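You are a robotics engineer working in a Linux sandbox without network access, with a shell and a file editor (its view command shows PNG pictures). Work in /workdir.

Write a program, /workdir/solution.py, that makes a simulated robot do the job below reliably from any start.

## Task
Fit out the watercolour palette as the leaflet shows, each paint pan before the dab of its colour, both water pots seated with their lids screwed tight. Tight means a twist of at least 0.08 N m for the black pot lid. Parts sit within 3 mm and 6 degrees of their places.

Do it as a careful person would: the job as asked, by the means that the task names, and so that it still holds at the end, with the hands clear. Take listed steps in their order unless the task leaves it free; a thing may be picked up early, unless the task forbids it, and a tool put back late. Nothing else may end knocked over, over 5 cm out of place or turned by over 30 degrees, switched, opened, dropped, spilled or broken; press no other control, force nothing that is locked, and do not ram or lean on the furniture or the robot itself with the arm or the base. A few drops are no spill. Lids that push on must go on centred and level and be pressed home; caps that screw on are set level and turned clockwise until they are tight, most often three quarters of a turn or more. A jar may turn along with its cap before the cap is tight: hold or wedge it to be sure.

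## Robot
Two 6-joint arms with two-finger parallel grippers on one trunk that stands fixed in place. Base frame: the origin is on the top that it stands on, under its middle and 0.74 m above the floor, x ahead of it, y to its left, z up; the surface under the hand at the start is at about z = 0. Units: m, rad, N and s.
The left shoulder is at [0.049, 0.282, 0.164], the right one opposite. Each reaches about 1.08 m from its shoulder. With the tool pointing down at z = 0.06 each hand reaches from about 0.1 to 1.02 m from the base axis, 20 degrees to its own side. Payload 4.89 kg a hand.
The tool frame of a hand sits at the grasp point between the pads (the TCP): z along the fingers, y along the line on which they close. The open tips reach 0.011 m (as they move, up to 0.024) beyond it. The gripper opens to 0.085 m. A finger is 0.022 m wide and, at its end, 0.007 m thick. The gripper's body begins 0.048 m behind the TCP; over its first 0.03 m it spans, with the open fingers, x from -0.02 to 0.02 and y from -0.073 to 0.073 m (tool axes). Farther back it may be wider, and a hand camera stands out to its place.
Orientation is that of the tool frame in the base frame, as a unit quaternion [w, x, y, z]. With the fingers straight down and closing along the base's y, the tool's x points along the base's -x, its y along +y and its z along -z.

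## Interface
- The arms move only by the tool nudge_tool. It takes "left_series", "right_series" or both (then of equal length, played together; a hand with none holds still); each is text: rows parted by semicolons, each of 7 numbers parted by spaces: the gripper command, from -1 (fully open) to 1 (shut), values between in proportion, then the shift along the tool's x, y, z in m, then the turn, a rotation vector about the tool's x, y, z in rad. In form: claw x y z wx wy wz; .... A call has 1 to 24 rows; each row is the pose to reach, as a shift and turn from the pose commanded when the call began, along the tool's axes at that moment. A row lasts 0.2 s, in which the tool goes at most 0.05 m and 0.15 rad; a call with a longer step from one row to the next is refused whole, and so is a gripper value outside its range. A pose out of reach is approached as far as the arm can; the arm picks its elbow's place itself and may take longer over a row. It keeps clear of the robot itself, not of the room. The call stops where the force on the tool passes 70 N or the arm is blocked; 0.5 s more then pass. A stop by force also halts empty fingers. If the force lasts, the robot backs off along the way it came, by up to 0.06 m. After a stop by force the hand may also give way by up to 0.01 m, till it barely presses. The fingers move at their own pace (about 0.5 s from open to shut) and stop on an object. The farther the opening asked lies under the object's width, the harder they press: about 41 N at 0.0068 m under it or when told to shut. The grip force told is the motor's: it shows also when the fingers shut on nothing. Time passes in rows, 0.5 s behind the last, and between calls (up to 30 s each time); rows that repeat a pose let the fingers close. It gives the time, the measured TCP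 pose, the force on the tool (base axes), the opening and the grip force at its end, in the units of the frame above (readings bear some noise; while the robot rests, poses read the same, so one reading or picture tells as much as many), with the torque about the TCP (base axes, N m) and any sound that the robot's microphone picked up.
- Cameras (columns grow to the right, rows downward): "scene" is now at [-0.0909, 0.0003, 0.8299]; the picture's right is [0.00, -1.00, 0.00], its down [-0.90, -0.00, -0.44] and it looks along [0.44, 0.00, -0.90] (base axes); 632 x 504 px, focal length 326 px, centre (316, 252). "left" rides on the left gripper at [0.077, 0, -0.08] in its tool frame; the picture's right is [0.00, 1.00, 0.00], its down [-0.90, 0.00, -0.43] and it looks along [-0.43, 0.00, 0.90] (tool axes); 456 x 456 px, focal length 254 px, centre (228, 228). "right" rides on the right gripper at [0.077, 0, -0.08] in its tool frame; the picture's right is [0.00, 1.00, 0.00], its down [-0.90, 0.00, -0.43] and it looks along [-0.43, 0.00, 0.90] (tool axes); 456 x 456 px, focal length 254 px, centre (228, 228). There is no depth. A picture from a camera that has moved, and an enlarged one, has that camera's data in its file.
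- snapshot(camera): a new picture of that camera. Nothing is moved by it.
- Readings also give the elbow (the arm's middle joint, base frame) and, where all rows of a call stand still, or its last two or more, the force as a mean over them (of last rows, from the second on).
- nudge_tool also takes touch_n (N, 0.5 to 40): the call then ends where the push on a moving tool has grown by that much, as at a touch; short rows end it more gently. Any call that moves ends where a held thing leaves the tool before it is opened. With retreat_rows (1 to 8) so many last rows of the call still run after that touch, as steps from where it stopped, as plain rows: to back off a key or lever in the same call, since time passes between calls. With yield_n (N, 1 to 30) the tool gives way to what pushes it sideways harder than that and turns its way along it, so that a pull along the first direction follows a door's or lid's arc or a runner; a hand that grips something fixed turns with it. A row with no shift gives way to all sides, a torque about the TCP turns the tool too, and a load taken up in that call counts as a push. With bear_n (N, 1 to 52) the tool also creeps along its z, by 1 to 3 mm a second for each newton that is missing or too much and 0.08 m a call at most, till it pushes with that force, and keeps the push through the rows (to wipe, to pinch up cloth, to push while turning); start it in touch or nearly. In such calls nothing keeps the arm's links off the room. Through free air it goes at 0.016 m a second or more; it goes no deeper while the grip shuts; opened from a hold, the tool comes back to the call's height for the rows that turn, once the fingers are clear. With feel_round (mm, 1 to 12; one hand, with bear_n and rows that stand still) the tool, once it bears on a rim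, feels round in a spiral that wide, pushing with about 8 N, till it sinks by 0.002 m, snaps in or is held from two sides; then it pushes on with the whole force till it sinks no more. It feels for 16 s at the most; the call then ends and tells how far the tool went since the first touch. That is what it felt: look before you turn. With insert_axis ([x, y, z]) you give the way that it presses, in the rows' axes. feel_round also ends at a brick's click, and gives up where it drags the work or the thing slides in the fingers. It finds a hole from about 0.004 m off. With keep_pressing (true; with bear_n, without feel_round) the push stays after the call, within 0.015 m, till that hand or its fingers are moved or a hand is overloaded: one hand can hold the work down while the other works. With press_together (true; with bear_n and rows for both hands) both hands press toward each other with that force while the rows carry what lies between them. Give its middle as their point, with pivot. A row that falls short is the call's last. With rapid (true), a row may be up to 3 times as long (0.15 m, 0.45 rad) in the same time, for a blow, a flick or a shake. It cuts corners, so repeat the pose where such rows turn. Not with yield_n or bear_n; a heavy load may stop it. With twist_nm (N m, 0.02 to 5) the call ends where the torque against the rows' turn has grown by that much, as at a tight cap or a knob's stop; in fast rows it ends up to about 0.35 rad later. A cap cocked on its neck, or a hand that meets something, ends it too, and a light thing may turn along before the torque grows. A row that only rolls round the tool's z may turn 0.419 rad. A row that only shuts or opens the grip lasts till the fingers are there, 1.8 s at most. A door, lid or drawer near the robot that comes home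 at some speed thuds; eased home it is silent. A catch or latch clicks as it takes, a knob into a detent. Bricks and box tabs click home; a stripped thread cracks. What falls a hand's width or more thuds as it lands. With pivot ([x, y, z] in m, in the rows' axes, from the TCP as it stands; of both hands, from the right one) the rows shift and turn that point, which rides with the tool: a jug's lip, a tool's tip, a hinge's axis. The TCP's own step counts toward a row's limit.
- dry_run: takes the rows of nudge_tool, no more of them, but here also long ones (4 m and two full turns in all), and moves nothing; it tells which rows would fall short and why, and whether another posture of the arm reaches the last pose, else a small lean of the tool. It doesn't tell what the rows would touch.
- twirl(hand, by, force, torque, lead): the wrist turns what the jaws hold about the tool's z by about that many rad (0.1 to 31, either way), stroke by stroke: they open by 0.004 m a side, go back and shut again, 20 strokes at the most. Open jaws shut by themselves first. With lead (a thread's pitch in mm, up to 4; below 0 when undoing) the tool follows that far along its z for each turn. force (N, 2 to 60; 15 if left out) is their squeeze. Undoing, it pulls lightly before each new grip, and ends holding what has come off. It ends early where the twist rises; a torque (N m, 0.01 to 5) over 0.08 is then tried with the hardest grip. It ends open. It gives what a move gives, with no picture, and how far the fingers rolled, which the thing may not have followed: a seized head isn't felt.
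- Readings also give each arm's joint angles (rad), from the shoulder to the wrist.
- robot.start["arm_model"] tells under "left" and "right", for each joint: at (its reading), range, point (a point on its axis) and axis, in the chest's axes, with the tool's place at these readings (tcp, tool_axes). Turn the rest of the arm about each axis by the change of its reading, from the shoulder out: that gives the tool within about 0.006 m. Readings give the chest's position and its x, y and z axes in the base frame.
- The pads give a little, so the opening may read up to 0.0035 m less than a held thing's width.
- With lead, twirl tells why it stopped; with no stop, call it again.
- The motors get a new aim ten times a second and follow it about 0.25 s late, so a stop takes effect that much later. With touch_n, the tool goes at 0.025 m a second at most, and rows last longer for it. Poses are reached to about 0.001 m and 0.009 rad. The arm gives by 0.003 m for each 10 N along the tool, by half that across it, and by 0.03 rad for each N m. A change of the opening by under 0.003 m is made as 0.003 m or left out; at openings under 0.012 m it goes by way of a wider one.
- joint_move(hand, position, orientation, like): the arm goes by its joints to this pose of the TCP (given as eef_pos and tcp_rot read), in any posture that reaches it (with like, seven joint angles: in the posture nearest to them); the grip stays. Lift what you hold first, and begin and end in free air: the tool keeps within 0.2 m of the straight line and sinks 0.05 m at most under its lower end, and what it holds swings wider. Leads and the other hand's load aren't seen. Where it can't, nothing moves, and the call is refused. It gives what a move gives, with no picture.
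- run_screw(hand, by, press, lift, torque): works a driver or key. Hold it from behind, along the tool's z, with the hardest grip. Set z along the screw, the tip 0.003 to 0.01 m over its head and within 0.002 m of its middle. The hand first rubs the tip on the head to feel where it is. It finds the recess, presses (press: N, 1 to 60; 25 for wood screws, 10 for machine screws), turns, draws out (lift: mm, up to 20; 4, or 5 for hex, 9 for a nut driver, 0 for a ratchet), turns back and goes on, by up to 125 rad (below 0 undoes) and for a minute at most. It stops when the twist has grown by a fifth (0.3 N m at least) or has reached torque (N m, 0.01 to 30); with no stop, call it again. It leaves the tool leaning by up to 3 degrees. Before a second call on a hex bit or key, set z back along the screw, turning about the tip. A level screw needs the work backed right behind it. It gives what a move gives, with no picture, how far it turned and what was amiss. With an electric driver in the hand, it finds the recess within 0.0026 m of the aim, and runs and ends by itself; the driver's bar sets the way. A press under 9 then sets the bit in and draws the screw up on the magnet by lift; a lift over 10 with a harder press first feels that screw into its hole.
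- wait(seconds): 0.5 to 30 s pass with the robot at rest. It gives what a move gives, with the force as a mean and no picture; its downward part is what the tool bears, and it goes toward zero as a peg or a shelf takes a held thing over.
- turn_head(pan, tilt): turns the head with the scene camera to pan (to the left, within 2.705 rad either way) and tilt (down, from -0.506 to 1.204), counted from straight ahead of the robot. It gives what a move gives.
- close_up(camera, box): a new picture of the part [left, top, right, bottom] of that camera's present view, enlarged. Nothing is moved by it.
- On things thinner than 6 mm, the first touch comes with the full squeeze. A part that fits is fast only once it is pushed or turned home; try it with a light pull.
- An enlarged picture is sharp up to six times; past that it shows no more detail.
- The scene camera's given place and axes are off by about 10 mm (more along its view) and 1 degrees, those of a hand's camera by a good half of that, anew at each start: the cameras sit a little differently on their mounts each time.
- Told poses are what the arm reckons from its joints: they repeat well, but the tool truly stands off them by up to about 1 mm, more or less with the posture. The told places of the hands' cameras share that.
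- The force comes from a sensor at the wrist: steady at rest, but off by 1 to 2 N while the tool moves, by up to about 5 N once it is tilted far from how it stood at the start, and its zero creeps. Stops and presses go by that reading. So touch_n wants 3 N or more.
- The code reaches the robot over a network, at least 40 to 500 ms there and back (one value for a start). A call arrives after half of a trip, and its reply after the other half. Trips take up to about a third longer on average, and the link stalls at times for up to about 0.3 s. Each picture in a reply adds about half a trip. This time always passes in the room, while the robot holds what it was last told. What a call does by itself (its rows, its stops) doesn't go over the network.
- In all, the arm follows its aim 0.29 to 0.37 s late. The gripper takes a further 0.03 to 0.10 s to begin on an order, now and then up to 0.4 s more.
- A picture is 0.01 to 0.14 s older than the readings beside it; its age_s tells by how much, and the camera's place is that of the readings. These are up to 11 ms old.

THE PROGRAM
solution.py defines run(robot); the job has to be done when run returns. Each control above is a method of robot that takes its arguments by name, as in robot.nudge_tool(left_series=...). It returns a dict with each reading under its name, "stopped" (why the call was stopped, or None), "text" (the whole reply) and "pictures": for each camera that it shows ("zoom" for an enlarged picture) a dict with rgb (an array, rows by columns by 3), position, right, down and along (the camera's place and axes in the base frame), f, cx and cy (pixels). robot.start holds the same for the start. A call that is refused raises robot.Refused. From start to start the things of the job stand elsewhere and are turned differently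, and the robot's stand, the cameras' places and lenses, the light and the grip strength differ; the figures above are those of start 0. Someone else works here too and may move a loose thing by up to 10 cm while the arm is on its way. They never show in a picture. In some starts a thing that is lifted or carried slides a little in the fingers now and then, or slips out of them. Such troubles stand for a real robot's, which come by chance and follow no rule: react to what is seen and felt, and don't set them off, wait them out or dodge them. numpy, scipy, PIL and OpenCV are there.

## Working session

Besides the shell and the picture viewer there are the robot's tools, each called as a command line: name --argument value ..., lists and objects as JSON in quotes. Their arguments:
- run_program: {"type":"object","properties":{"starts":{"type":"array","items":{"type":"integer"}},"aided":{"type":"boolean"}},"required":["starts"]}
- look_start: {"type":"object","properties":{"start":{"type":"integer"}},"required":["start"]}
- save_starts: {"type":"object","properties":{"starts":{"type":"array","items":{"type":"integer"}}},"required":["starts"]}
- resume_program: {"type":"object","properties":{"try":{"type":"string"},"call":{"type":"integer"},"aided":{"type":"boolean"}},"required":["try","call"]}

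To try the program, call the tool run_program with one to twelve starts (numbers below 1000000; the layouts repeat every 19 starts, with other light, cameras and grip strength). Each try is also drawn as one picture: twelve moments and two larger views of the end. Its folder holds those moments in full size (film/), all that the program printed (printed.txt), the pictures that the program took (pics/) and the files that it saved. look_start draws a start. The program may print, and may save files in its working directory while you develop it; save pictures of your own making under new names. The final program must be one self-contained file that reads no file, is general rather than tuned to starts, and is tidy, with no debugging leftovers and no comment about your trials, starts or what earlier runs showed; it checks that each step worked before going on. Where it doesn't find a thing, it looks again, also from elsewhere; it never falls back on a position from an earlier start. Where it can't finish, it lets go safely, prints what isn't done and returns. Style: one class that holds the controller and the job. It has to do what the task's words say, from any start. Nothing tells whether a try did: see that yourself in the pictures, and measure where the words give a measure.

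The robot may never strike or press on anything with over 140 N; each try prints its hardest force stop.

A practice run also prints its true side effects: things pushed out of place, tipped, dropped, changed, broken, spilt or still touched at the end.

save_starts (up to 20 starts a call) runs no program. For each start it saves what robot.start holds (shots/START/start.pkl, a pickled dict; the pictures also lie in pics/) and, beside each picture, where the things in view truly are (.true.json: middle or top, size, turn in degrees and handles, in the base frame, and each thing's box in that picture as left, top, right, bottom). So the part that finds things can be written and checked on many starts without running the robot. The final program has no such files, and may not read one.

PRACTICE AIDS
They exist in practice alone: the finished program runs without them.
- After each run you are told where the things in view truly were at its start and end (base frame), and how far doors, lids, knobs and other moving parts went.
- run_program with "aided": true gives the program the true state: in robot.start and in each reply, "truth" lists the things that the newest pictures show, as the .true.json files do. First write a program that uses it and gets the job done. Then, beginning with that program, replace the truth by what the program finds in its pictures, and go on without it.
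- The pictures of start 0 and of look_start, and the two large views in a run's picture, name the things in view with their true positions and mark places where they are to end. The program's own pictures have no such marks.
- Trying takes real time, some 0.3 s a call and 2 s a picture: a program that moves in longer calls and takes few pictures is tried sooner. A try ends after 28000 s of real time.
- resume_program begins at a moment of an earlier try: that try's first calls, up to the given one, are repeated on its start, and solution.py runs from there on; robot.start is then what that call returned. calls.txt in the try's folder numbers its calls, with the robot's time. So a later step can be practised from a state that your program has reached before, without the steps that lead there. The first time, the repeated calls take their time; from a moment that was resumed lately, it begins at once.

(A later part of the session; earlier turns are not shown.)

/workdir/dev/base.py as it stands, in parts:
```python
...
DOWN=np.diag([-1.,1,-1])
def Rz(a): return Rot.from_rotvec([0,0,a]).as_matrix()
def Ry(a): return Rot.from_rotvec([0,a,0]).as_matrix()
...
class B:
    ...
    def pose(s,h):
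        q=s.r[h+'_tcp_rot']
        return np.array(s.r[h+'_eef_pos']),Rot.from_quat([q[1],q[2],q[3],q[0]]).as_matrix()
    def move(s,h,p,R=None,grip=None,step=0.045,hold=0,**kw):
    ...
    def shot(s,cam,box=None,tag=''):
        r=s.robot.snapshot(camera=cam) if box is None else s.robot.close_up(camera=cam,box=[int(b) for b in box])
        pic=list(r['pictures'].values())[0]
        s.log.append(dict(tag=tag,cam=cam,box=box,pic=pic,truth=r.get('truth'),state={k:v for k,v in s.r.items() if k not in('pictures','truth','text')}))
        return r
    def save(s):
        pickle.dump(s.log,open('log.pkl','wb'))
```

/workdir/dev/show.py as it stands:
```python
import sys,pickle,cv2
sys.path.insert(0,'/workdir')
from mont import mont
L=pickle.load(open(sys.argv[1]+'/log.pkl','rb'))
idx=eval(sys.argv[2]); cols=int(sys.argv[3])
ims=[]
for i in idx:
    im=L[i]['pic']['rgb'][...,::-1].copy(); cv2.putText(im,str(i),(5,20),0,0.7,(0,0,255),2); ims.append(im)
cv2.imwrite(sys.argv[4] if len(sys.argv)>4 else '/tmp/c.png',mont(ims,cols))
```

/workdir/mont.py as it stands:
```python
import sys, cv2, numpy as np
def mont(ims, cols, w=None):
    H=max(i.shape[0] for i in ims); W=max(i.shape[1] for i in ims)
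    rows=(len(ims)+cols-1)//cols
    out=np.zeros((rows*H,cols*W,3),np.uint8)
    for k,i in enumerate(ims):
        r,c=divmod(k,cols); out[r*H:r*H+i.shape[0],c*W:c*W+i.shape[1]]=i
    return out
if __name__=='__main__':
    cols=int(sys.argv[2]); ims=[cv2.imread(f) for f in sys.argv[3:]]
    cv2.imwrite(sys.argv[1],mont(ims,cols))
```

run_program --starts '[0]'

```text
start 0: the program ran to its end; ended at 18 s after 69 calls; force stops 0; side effects: none; picture: runs/006_start0/film.png
truly, at the start (base frame, m): studio palette middle [0.296, -0.021, 0.018], turned -174.0 degrees; yellow paint pan middle [0.353, 0.374, 0.017], turned -118.0 degrees; orange paint pan middle [0.455, 0.185, 0.017], turned 30.0 degrees; red paint pan middle [0.281, 0.209, 0.017], turned 8.0 degrees; pink paint pan middle [0.425, 0.276, 0.017], turned 28.0 degrees; purple paint pan middle [0.246, 0.387, 0.017], turned -178.0 degrees; blue paint pan middle [0.331, 0.221, 0.017], turned 43.0 degrees; teal paint pan middle [0.391, 0.204, 0.017], turned -132.0 degrees; green paint pan middle [0.194, 0.221, 0.017], turned -22.0 degrees; beige paint pan middle [0.513, 0.404, 0.011], turned 23.0 degrees; brown paint pan middle [0.357, 0.424, 0.017], turned -111.0 degrees; grey paint pan middle [0.199, 0.316, 0.017], turned -105.0 degrees; square water pot middle [0.474, -0.238, 0.028], turned -103.0 degrees; white mixing dish middle [0.49, -0.45, 0.018], turned -117.0 degrees; square water pot middle [0.473, -0.311, 0.028], turned 56.0 degrees; white mixing dish middle [0.365, -0.453, 0.018], turned -170.0 degrees
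truly, at the end (base frame, m): studio palette middle [0.296, -0.021, 0.018], turned -174.0 degrees; yellow paint pan middle [0.353, 0.374, 0.017], turned -118.0 degrees; orange paint pan middle [0.455, 0.185, 0.017], turned 30.0 degrees; red paint pan middle [0.281, 0.209, 0.017], turned 8.0 degrees; pink paint pan middle [0.425, 0.276, 0.017], turned 28.0 degrees; purple paint pan middle [0.246, 0.387, 0.017], turned -178.0 degrees; blue paint pan middle [0.331, 0.221, 0.017], turned 43.0 degrees; teal paint pan middle [0.391, 0.204, 0.017], turned -132.0 degrees; green paint pan middle [0.194, 0.221, 0.017], turned -22.0 degrees; beige paint pan middle [0.513, 0.404, 0.011], turned 23.0 degrees; brown paint pan middle [0.357, 0.424, 0.017], turned -111.0 degrees; grey paint pan middle [0.199, 0.316, 0.017], turned -105.0 degrees; square water pot middle [0.474, -0.238, 0.028], turned -103.0 degrees; white mixing dish middle [0.49, -0.45, 0.018], turned -117.0 degrees; square water pot middle [0.473, -0.311, 0.028], turned 56.0 degrees; white mixing dish middle [0.365, -0.453, 0.018], turned -170.0 degrees
d meet the other arm; short by 0.251 m and 0.838 rad; no clear posture reaches the last pose from here)
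0.2 0.42 3.0 right hand would fall short: row 1, 2, 3 (row 1: the arm would meet the other arm; short by 0.25 m and 1.676 rad; no clear posture reaches the last pose from here)
0.16 0.36 0 right hand would fall short: row 1, 2, 3 (row 1: the arm would meet the other arm; short by 0.22 m and 0.0 rad; no clear posture reaches the last pose from here)
0.16 0.36 1.5 right hand would fall short: row 1, 2, 3 (row 1: the arm would meet the other arm; short by 0.22 m and 0.803 rad; no clear posture reaches the last pose from here)
0.16 0.36 -1.5 right hand would fall short: row 1, 2, 3 (row 1: the arm would meet the other arm; short by 0.22 m and 0.803 rad; no clear posture reaches the last pose from here)
0.16 0.36 3.0 right hand would fall short: row 1, 2, 3 (row 1: the arm would meet the other arm; short by 0.22 m and 1.606 rad; no clear posture reaches the last pose from here)
0.18 0.3 0 right hand would fall short: row 1, 2, 3 (row 1: the arm would meet the other arm; short by 0.157 m and 0.0 rad; no clear posture reaches the last pose from here)
0.18 0.3 1.5 right hand would fall short: row 1, 2, 3 (row 1: the arm would meet the other arm; short by 0.158 m and 0.681 rad; no clear posture reaches the last pose from here; it does with the tool turned by [0.401, 0.349, 0.0] rad about the base axes)
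0.18 0.3 -1.5 right hand would fall short: row 1, 2, 3 (row 1: the arm would meet the other arm; short by 0.157 m and 0.663 rad; no clear posture reaches the last pose from here)
0.18 0.3 3.0 right hand would fall short: row 1, 2, 3 (row 1: the arm would meet the other arm; short by 0.157 m and 1.361 rad; no clear posture reaches the last pose from here)
0.17 0.5 0 right hand would fall short: row 1, 2, 3 (row 1: the arm would meet the other arm; short by 0.338 m and 0.0 rad; no clear posture reaches the last pose from here)
0.17 0.5 1.5 right hand would fall short: row 1, 2, 3 (row 1: the arm would meet the other arm; short by 0.338 m and 0.96 rad; no clear posture reaches the last pose from here)
0.17 0.5 -1.5 right hand would fall short: row 1, 2, 3 (row 1: the arm would meet the other arm; short by 0.338 m and 0.96 rad; no clear posture reaches the last pose from here)
0.17 0.5 3.0 right hand would fall short: row 1, 2, 3 (row 1: the arm would meet the other arm; short by 0.338 m and 1.902 rad; no clear posture reaches the last pose from here)
34.8553626537323
```

```bash
cd /workdir; cut -c1-500 runs/006_start0/printed.txt | head -150
```

```text
{'stopped': None, 'text': "left hand would fall short: row 1, 2 (row 1: the arm would meet the robot's body; short by 0.054 m and 0.0 rad; no clear posture reaches the last pose from here; it does with the tool turned by [0.0, 0.524, 0.0] rad about the base axes)", 'left hand would fall short': "row 1, 2 (row 1: the arm would meet the robot's body; short by 0.054 m and 0.0 rad; no clear posture reaches the last pose from here; it does with the tool turned by [0.0, 0.524, 0.0] rad about the base 
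0.26 0.42 0 left hand would fall short: row 3 (row 3: the arm would meet the robot's body; short by 0.045 m and 0.0 rad; another posture of the arm reaches the last pose)
0.26 0.42 1.5 left hand would fall short: row 3 (row 3: the arm would meet the robot's body; short by 0.045 m and 0.0 rad; another posture of the arm reaches the last pose)
0.26 0.42 -1.5 left hand would fall short: row 3 (row 3: the arm would meet the robot's body; short by 0.045 m and 0.0 rad; another posture of the arm reaches the last pose)
0.26 0.42 3.0 left hand would fall short: row 3 (row 3: the arm would meet the robot's body; short by 0.045 m and 0.0 rad; another posture of the arm reaches the last pose)
0.23 0.42 0 left hand would fall short: row 1, 2, 3 (row 1: the arm would meet the robot's body; short by 0.015 m and 0.0 rad; no clear posture reaches the last pose from here; it does with the tool turned by [-0.367, 0.367, 0.0] rad about the base axes)
0.23 0.42 1.5 left hand would fall short: row 1, 2, 3 (row 1: the arm would meet the robot's body; short by 0.006 m and 0.052 rad; no clear posture reaches the last pose from here; it does with the tool turned by [-0.349, 0.401, 0.0] rad about the base axes)
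0.23 0.42 -1.5 left hand would fall short: row 1, 2, 3 (row 1: the arm would meet the robot's body; short by 0.02 m and 0.14 rad; no clear posture reaches the last pose from here; it does with the tool turned by [-0.035, 0.524, 0.0] rad about the base axes)
0.23 0.42 3.0 left hand would fall short: row 1, 2, 3 (row 1: the arm would meet the robot's body; short by 0.022 m and 0.314 rad; no clear posture reaches the last pose from here; it does with the tool turned by [0.262, -0.035, 0.0] rad about the base axes)
0.2 0.42 0 left hand would fall short: row 1, 2, 3 (row 1: the arm would meet the robot's body; short by 0.045 m and 0.0 rad; no clear posture reaches the last pose from here; it does with the tool turned by [0.0, 0.524, 0.0] rad about the base axes)
0.2 0.42 1.5 left hand would fall short: row 1, 2, 3 (row 1: the arm would meet the robot's body; short by 0.034 m and 0.227 rad; no clear posture reaches the last pose from here)
0.2 0.42 -1.5 left hand would fall short: row 1, 2, 3 (row 1: the arm would meet the robot's body; short by 0.054 m and 0.332 rad; no clear posture reaches the last pose from here)
0.2 0.42 3.0 left hand would fall short: row 1, 2, 3 (row 1: the arm would meet the robot's body; short by 0.054 m and 0.663 rad; no clear posture reaches the last pose from here; it does with the tool turned by [0.209, 0.157, 0.0] rad about the base axes)
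0.18 0.36 0 left hand would fall short: row 1, 2, 3 (row 1: the arm would meet the robot's body; short by 0.038 m and 0.0 rad; no clear posture reaches the last pose from here)
0.18 0.36 1.5 left hand would fall short: row 1, 2, 3 (row 1: the arm would meet the robot's body; short by 0.046 m and 0.297 rad; no clear posture reaches the last pose from here)
0.18 0.36 -1.5 left hand would fall short: row 1, 2, 3 (row 1: the arm would meet the robot's body; short by 0.056 m and 0.349 rad; no clear posture reaches the last pose from here)
0.18 0.36 3.0 left hand would fall short: row 1, 2, 3 (row 1: the arm would meet the robot's body; short by 0.054 m and 0.681 rad; no clear posture reaches the last pose from here; it does with the tool turned by [0.524, -0.07, 0.0] rad about the base axes)
0.18 0.3 0 left hand would fall short: row 2, 3 (row 2: the arm would meet the robot's body; short by 0.062 m and 0.0 rad; no clear posture reaches the last pose from here; it does with the tool turned by [0.367, 0.367, 0.0] rad about the base axes)
0.18 0.3 1.5 left hand would fall short: row 1, 2, 3 (row 1: the arm would meet the robot's body; short by 0.025 m and 0.175 rad; no clear posture reaches the last pose from here; it does with the tool turned by [0.175, -0.192, 0.0] rad about the base axes)
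0.18 0.3 -1.5 left hand would fall short: row 1, 2, 3 (row 1: the arm would meet the robot's body; short by 0.028 m and 0.192 rad; no clear posture reaches the last pose from here; it does with the tool turned by [0.192, -0.175, 0.0] rad about the base axes)
0.18 0.3 3.0 left hand would fall short: row 2, 3 (row 2: the arm would meet the robot's body; short by 0.079 m and 0.0 rad; no clear posture reaches the last pose from here; it does with the tool turned by [0.262, -0.035, 0.0] rad about the base axes)
0.18 0.2 0 every row is in reach
0.18 0.2 1.5 every row is in reach
0.18 0.2 -1.5 every row is in reach
0.18 0.2 3.0 left hand would fall short: row 1, 2, 3 (row 1: joint 6 at its end (1 is at the shoulder); short by 0.029 m and 0.332 rad; another posture of the arm reaches the last pose)
0.2 0.5 0 left hand would fall short: row 1, 2, 3 (row 1: the arm would meet the robot's body; short by 0.058 m and 0.0 rad; no clear posture reaches the last pose from here; it does with the tool turned by [-0.367, 0.367, 0.0] rad about the base axes)
0.2 0.5 1.5 left hand would fall short: row 1, 2, 3 (row 1: the arm would meet the robot's body; short by 0.052 m and 0.279 rad; no clear posture reaches the last pose from here; it does with the tool turned by [-0.349, 0.401, 0.0] rad about the base axes)
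0.2 0.5 -1.5 left hand would fall short: row 1, 2, 3 (row 1: the arm would meet the robot's body; short by 0.052 m and 0.279 rad; no clear posture reaches the last pose from here; it does with the tool turned by [0.175, 0.192, 0.0] rad about the base axes)
0.2 0.5 3.0 left hand would fall short: row 1, 2, 3 (row 1: the arm would meet the robot's body; short by 0.062 m and 0.646 rad; no clear posture reaches the last pose from here; it does with the tool turned by [0.209, 0.157, 0.0] rad about the base axes)
0.15 0.0 0 every row is in reach
0.15 0.0 1.5 every row is in reach
0.15 0.0 -1.5 every row is in reach
0.15 0.0 3.0 left hand would fall short: row 1, 2, 3 (row 1: joint 6 at its end (1 is at the shoulder); short by 0.097 m and 0.733 rad; another posture of the arm reaches the last pose)
0.15 0.1 0 every row is in reach
0.15 0.1 1.5 every row is in reach
0.15 0.1 -1.5 every row is in reach
0.15 0.1 3.0 left hand would fall short: row 1, 2, 3 (row 1: joint 6 at its end (1 is at the shoulder); short by 0.065 m and 0.611 rad; another posture of the arm reaches the last pose)
0.2 -0.3 0 left hand would fall short: row 1, 2, 3 (row 1: the arm would meet the other arm; short by 0.026 m and 0.0 rad; no clear posture reaches the last pose from here)
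0.2 -0.3 1.5 left hand would fall short: row 1, 2, 3 (row 1: the arm would meet the other arm; short by 0.066 m and 0.157 rad; no clear posture reaches the last pose from here)
0.2 -0.3 -1.5 left hand would fall short: row 1, 2, 3 (row 1: the arm would meet the other arm; short by 0.079 m and 0.192 rad; no clear posture reaches the last pose from here)
0.2 -0.3 3.0 left hand would fall short: row 1, 2, 3 (row 1: joint 6 at its end (1 is at the shoulder); short by 0.192 m and 0.908 rad; no clear posture reaches the last pose from here; it does with the tool turned by [-0.314, 0.419, 0.0] rad about the base axes)
0.2 -0.45 0 left hand would fall short: row 1, 2, 3 (row 1: the arm would meet the other arm; short by 0.009 m and 0.0 rad; no clear posture reaches the last pose from here; it does with the tool turned by [-0.367, 0.367, 0.0] rad about the base axes)
0.2 -0.45 1.5 left hand would fall short: row 1, 2, 3 (row 1: the arm would meet the other arm; short by 0.009 m and 0.017 rad; no clear posture reaches the last pose from here)
0.2 -0.45 -1.5 left hand would fall short: row 1, 2, 3 (row 1: the arm would meet the other arm; short by 0.009 m and 0.017 rad; no clear posture reaches the last pose from here)
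0.2 -0.45 3.0 left hand would fall short: row 1, 2, 3 (row 1: joint 6 at its end (1 is at the shoulder); short by 0.254 m and 0.995 rad; no clear posture reaches the last pose from here; it does with the tool turned by [-0.157, 0.209, 0.0] rad about the base axes)
0.5 -0.45 0 left hand would fall short: row 1, 2, 3 (row 1: the arm would meet the other arm; short by 0.136 m and 0.0 rad; no clear posture reaches the last pose from here)
0.5 -0.45 1.5 left hand would fall short: row 1, 2, 3 (row 1: the arm would meet the other arm; short by 0.136 m and 0.279 rad; no clear posture reaches the last pose from here)
0.5 -0.45 -1.5 left hand would fall short: row 1, 2, 3 (row 1: the arm would meet the other arm; short by 0.136 m and 0.279 rad; no clear posture reaches the last pose from here)
0.5 -0.45 3.0 left hand would fall short: row 1, 2, 3 (row 1: joint 6 at its end (1 is at the shoulder); short by 0.197 m and 0.785 rad; no clear posture reaches the last pose from here)
t: 16.0
left_eef_pos: [0.25, 0.7499, 0.3019]
left_tcp_rot: [-0.002, -0.343, 0.939, 0.003]
left_force: [0.3, -0.6, -0.2]
left_ft_torque: [0.09, 0.04, -0.01]
left_gripper_width: 0.0853
left_grip_force: 0.1
left_joint angles: [-1.403, -0.323, 0.0, 1.955, 1.634, 1.578, -0.703]
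left_elbow: [0.044, 0.2858, 0.5669]
right_eef_pos: [0.3492, 0.0003, 0.2503]
right_tcp_rot: [0.0, 0.0, 1.0, -0.002]
right_force: [-0.3, 0.5, 0.2]
right_ft_torque: [-0.05, -0.05, -0.02]
right_gripper_width: 0.0853
right_grip_force: 0.0
right_joint angles: [0.703, 0.031, 0.0, 1.789, 1.817, 1.574, 0.703]
right_elbow: [0.0661, -0.406, 0.5889]
right joints allow a turn about the tool's z of: [2.269, -3.665]
chest position: [0.0, -0.0001, 0.164]
chest axes: [[1.0, 0.0001, 0.0], [-0.0001, 1.0, 0.0], [0.0, 0.0, 1.0]]
head pan, tilt: [0.005, 1.112]
0.2 0.42 0 right hand would fall short: row 1, 2, 3 (row 1: the arm would meet the other arm; short by 0.251 m and 0.0 rad; no clear posture reaches the last pose from here)
0.2 0.42 1.5 right hand would fall short: row 1, 2, 3 (row 1: the arm would meet the other arm; short by 0.251 m and 0.838 rad; no clear posture reaches the last pose from here)
0.2 0.42 -1.5 right hand would fall short: row 1, 2, 3 (row 1: the arm would meet the other arm; short by 0.251 m and 0.838 rad; no clear posture reaches the last pose from here)
0.2 0.42 3.0 right hand would fall short: row 1, 2, 3 (row 1: the arm would meet the other arm; short by 0.25 m and 1.676 rad; no clear posture reaches the last pose from here)
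0.16 0.36 0 right hand would fall short: row 1, 2, 3 (row 1: the arm would meet the other arm; short by 0.22 m and 0.0 rad; no clear posture reaches the last pose from here)
0.16 0.36 1.5 right hand would fall short: row 1, 2, 3 (row 1: the arm would meet the other arm; short by 0.22 m and 0.803 rad; no clear posture reaches the last pose from here)
0.16 0.36 -1.5 right hand would fall short: row 1, 2, 3 (row 1: the arm would meet the other arm; short by 0.22 m and 0.803 rad; no clear posture reaches the last pose from here)
0.16 0.36 3.0 right hand would fall short: row 1, 2, 3 (row 1: the arm would meet the other arm; short by 0.22 m and 1.606 rad; no clear posture reaches the last pose from here)
0.18 0.3 0 right hand would fall short: row 1, 2, 3 (row 1: the arm would meet the other arm; short by 0.157 m and 0.0 rad; no clear posture reaches the last pose from here)
0.18 0.3 1.5 right hand would fall short: row 1, 2, 3 (row 1: the arm would meet the other arm; short by 0.158 m and 0.681 rad; no clear posture reaches the last pose from here; it does with the tool turned by [0.401, 0.349, 0.0] rad about the base axes)
0.18 0.3 -1.5 right hand would fall short: row 1, 2, 3 (row 1: the arm would meet the other arm; short by 0.157 m and 0.663 rad; no clear posture reaches the last pose from here)
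0.18 0.3 3.0 right hand would fall short: row 1, 2, 3 (row 1: the arm would meet the other arm; short by 0.157 m and 1.361 rad; no clear posture reaches the last pose from here)
0.17 0.5 0 right hand would fall short: row 1, 2, 3 (row 1: the arm would meet the other arm; short by 0.338 m and 0.0 rad; no clear posture reaches the last pose from here)
0.17 0.5 1.5 right hand would fall short: row 1, 2, 3 (row 1: the arm would meet the other arm; short by 0.338 m and 0.96 rad; no clear posture reaches the last pose from here)
0.17 0.5 -1.5 right hand would fall short: row 1, 2, 3 (row 1: the arm would meet the other arm; short by 0.338 m and 0.96 rad; no clear posture reaches the last pose from here)
0.17 0.5 3.0 right hand would fall short: row 1, 2, 3 (row 1: the arm would meet the other arm; short by 0.338 m and 1.902 rad; no clear posture reaches the last pose from here)
34.8553626537323
```

```bash
cd /workdir; cat >> dev/base.py <<'EOF'
    def box(s,h,X,half):
        p,R=s.pose(h); c=p+R@[0.077,0,-0.08]; q=R.T@(np.array(X)-c)
        a=np.arctan2(.4311,.9023); x=q[1]; y=-np.cos(a)*q[0]-np.sin(a)*q[2]; z=-np.sin(a)*q[0]+np.cos(a)*q[2]
        u,v=228+253.6*x/z,228+253.6*y/z; r=max(38,253.6*half/z)
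        u,v=np.clip([u,v],r,456-r)
        return [u-r,v-r,u+r,v+r]
EOF
cat > dev/e3.py <<'EOF'
def run(robot):
    b=B(robot); t0=time.time()
    pal=np.array([0.296,-0.021,0.02]); Rp=Rz(np.radians(-174.36))
    b.move('right',[0.50,-0.40,0.33],DOWN)
    b.move('left',[0.50,0.40,0.33],DOWN)
    for x in (275,330):
        for y in (200,265):
            b.shot('scene',[x,y,x+88,y+70],tag='sc')
    b.shot('scene',[130,60,520,340],tag='sc')
    h='right'
    for k,(p,yaw) in enumerate([([0.36,-0.33,0.18],0),([0.45,-0.33,0.18],0),([0.36,-0.30,0.16],1.3)]):
        b.move(h,p,Rz(yaw)@DOWN,hold=3); b.shot(h,tag='w')
        for X,half in [([0.474,-0.238,0.028],.035),([0.365,-0.453,0.018],.035),([0.35,-0.225,0.02],.035),([0.30,-0.345,0.025],.085),([0.26,-0.33,0.025],.085)]:
            b.shot(h,b.box(h,X,half),tag='o')
    b.move(h,[0.40,-0.10,0.20],DOWN,hold=3); b.shot(h,tag='w')
    b.move(h,[0.46,-0.10,0.18],DOWN@Ry(0.45),hold=3); b.shot(h,tag='w')
    b.shot(h,b.box(h,[0.585,-0.125,0.05],.05),tag='leaf')
    b.shot(h,b.box(h,[0.585,-0.045,0.05],.05),tag='leaf')
    for yaw in (0,1.5):
        b.move(h,[0.36,0.03,0.16],Rz(yaw)@DOWN,hold=3); b.shot(h,tag='w')
        b.shot(h,b.box(h,pal+Rp@[-0.07,-0.07,0.01],.05),tag='rest')
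    b.move(h,[0.42,-0.35,0.15],DOWN)
    for g in (-1,-0.4,0.0,0.25,0.7,1):
        b.move(h,[0.42,-0.36,0.045],DOWN,grip=g,hold=4)
        b.shot(h,tag='fing')
        r=b.move(h,[0.42,-0.36,0.01],DOWN,step=0.002,touch_n=3); print(g,r['right_gripper_width'],r['right_eef_pos'],r['right_force'],r['stopped'],r['t'])
    b.move(h,[0.42,-0.36,0.15],DOWN)
    b.save()
    print(time.time()-t0)
EOF
cat dev/base.py dev/e3.py > solution.py
```

```text
(no output)
```

run_program --starts '[0]'

```text
start 0: the program ran to its end; ended at 61 s after 60 calls; force stops 0; side effects: none; picture: runs/007_start0/film.png
truly, at the start (base frame, m): studio palette middle [0.296, -0.021, 0.018], turned -174.0 degrees; yellow paint pan middle [0.353, 0.374, 0.017], turned -118.0 degrees; orange paint pan middle [0.455, 0.185, 0.017], turned 30.0 degrees; red paint pan middle [0.281, 0.209, 0.017], turned 8.0 degrees; pink paint pan middle [0.425, 0.276, 0.017], turned 28.0 degrees; purple paint pan middle [0.246, 0.387, 0.017], turned -178.0 degrees; blue paint pan middle [0.331, 0.221, 0.017], turned 43.0 degrees; teal paint pan middle [0.391, 0.204, 0.017], turned -132.0 degrees; green paint pan middle [0.194, 0.221, 0.017], turned -22.0 degrees; beige paint pan middle [0.513, 0.404, 0.011], turned 23.0 degrees; brown paint pan middle [0.357, 0.424, 0.017], turned -111.0 degrees; grey paint pan middle [0.199, 0.316, 0.017], turned -105.0 degrees; square water pot middle [0.474, -0.238, 0.028], turned -103.0 degrees; white mixing dish middle [0.49, -0.45, 0.018], turned -117.0 degrees; square water pot middle [0.473, -0.311, 0.028], turned 56.0 degrees; white mixing dish middle [0.365, -0.453, 0.018], turned -170.0 degrees
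truly, at the end (base frame, m): studio palette middle [0.296, -0.021, 0.018], turned -174.0 degrees; yellow paint pan middle [0.353, 0.374, 0.017], turned -118.0 degrees; orange paint pan middle [0.455, 0.185, 0.017], turned 30.0 degrees; red paint pan middle [0.281, 0.209, 0.017], turned 8.0 degrees; pink paint pan middle [0.425, 0.276, 0.017], turned 28.0 degrees; purple paint pan middle [0.246, 0.387, 0.017], turned -178.0 degrees; blue paint pan middle [0.331, 0.221, 0.017], turned 43.0 degrees; teal paint pan middle [0.391, 0.204, 0.017], turned -132.0 degrees; green paint pan middle [0.194, 0.221, 0.017], turned -22.0 degrees; beige paint pan middle [0.513, 0.404, 0.011], turned 23.0 degrees; brown paint pan middle [0.357, 0.424, 0.017], turned -111.0 degrees; square water pot middle [0.474, -0.238, 0.028], turned -103.0 degrees; white mixing dish middle [0.49, -0.45, 0.018], turned -117.0 degrees; square water pot middle [0.473, -0.311, 0.028], turned 56.0 degrees; white mixing dish middle [0.365, -0.453, 0.018], turned -170.0 degrees; red watercolour brush middle [0.238, -0.315, 0.023], turned -90.0 degrees
 the tool got ["right joints allow a turn about the tool's z of: [3.142, -2.793]", "stopped in row 9 (right hand): the force on the tool changed by as much as was asked; the commanded pose now lies on the row's line, as far along as the tool got"]
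0.0 0.0423 [0.4202, -0.3596, 0.0311] [0.0, 0.3, 0.5] stopped in row 9 (right hand): the force on the tool changed by as much as was asked; the commanded pose now lies on the row's line, as far along as the tool got 46.7
MOVE right [ 0.42 -0.36  0.01] [ 0.0001 -0.0007  0.0223] stopped in row 9 (right hand): the force on the tool changed by as much as was asked; the commanded pose now lies on the row's line, as far along as the tool got ["right joints allow a turn about the tool's z of: [3.142, -2.793]", "stopped in row 9 (right hand): the force on the tool changed by as much as was asked; the commanded pose now lies on the row's line, as far along as the tool got"]
0.25 0.0325 [0.4201, -0.3607, 0.0323] [0.3, 0.0, 0.7] stopped in row 9 (right hand): the force on the tool changed by as much as was asked; the commanded pose now lies on the row's line, as far along as the tool got 51.0
MOVE right [ 0.42 -0.36  0.01] [ 0.0006 -0.0001  0.0233] stopped in row 8 (right hand): the force on the tool changed by as much as was asked; the commanded pose now lies on the row's line, as far along as the tool got ["right joints allow a turn about the tool's z of: [3.142, -2.793]", "stopped in row 8 (right hand): the force on the tool changed by as much as was asked; the commanded pose now lies on the row's line, as far along as the tool got"]
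0.7 0.0125 [0.4206, -0.3601, 0.0333] [-0.4, 0.3, 0.6] stopped in row 8 (right hand): the force on the tool changed by as much as was asked; the commanded pose now lies on the row's line, as far along as the tool got 55.5
MOVE right [ 0.42 -0.36  0.01] [-0.0006  0.0002  0.0228] stopped in row 9 (right hand): the force on the tool changed by as much as was asked; the commanded pose now lies on the row's line, as far along as the tool got ["right joints allow a turn about the tool's z of: [3.142, -2.793]", "stopped in row 9 (right hand): the force on the tool changed by as much as was asked; the commanded pose now lies on the row's line, as far along as the tool got"]
1 0.0 [0.4194, -0.3598, 0.0328] [0.1, 0.3, 1.0] stopped in row 9 (right hand): the force on the tool changed by as much as was asked; the commanded pose now lies on the row's line, as far along as the tool got 59.8
98.650066614151
```

```bash
cd /workdir; cut -c1-300 runs/007_start0/printed.txt | head -30; python3 dev/show.py runs/007_start0 '[6,7,8,9,12,13,14,16,18,19,20,21]' 4; python3 dev/show.py runs/007_start0 '[24,25,26,28,30,31,33,34]' 4 /tmp/d.png
```

```text
MOVE right [ 0.42 -0.35  0.15] [-0.0001  0.0005  0.0022] None ["right joints allow a turn about the tool's z of: [3.142, -2.793]"]
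MOVE right [ 0.42 -0.36  0.01] [ 0.0003 -0.0004  0.0099] stopped in row 15 (right hand): the force on the tool changed by as much as was asked; the commanded pose now lies on the row's line, as far along as the tool got ["right joints allow a turn about the tool's z of: [3.142, -2.793]", "stopped in
-1 0.0853 [0.4203, -0.3604, 0.0199] [0.1, 0.2, 1.0] stopped in row 15 (right hand): the force on the tool changed by as much as was asked; the commanded pose now lies on the row's line, as far along as the tool got 37.5
MOVE right [ 0.42 -0.36  0.01] [ 0.0002 -0.0001  0.0183] stopped in row 11 (right hand): the force on the tool changed by as much as was asked; the commanded pose now lies on the row's line, as far along as the tool got ["right joints allow a turn about the tool's z of: [3.142, -2.793]", "stopped in
-0.4 0.0592 [0.4202, -0.3601, 0.0283] [-0.3, 0.3, 1.2] stopped in row 11 (right hand): the force on the tool changed by as much as was asked; the commanded pose now lies on the row's line, as far along as the tool got 42.2
MOVE right [ 0.42 -0.36  0.01] [0.0002 0.0004 0.0211] stopped in row 9 (right hand): the force on the tool changed by as much as was asked; the commanded pose now lies on the row's line, as far along as the tool got ["right joints allow a turn about the tool's z of: [3.142, -2.793]", "stopped in row
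0.0 0.0423 [0.4202, -0.3596, 0.0311] [0.0, 0.3, 0.5] stopped in row 9 (right hand): the force on the tool changed by as much as was asked; the commanded pose now lies on the row's line, as far along as the tool got 46.7
MOVE right [ 0.42 -0.36  0.01] [ 0.0001 -0.0007  0.0223] stopped in row 9 (right hand): the force on the tool changed by as much as was asked; the commanded pose now lies on the row's line, as far along as the tool got ["right joints allow a turn about the tool's z of: [3.142, -2.793]", "stopped in 
0.25 0.0325 [0.4201, -0.3607, 0.0323] [0.3, 0.0, 0.7] stopped in row 9 (right hand): the force on the tool changed by as much as was asked; the commanded pose now lies on the row's line, as far along as the tool got 51.0
MOVE right [ 0.42 -0.36  0.01] [ 0.0006 -0.0001  0.0233] stopped in row 8 (right hand): the force on the tool changed by as much as was asked; the commanded pose now lies on the row's line, as far along as the tool got ["right joints allow a turn about the tool's z of: [3.142, -2.793]", "stopped in 
0.7 0.0125 [0.4206, -0.3601, 0.0333] [-0.4, 0.3, 0.6] stopped in row 8 (right hand): the force on the tool changed by as much as was asked; the commanded pose now lies on the row's line, as far along as the tool got 55.5
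MOVE right [ 0.42 -0.36  0.01] [-0.0006  0.0002  0.0228] stopped in row 9 (right hand): the force on the tool changed by as much as was asked; the commanded pose now lies on the row's line, as far along as the tool got ["right joints allow a turn about the tool's z of: [3.142, -2.793]", "stopped in 
1 0.0 [0.4194, -0.3598, 0.0328] [0.1, 0.3, 1.0] stopped in row 9 (right hand): the force on the tool changed by as much as was asked; the commanded pose now lies on the row's line, as far along as the tool got 59.8
98.650066614151
```

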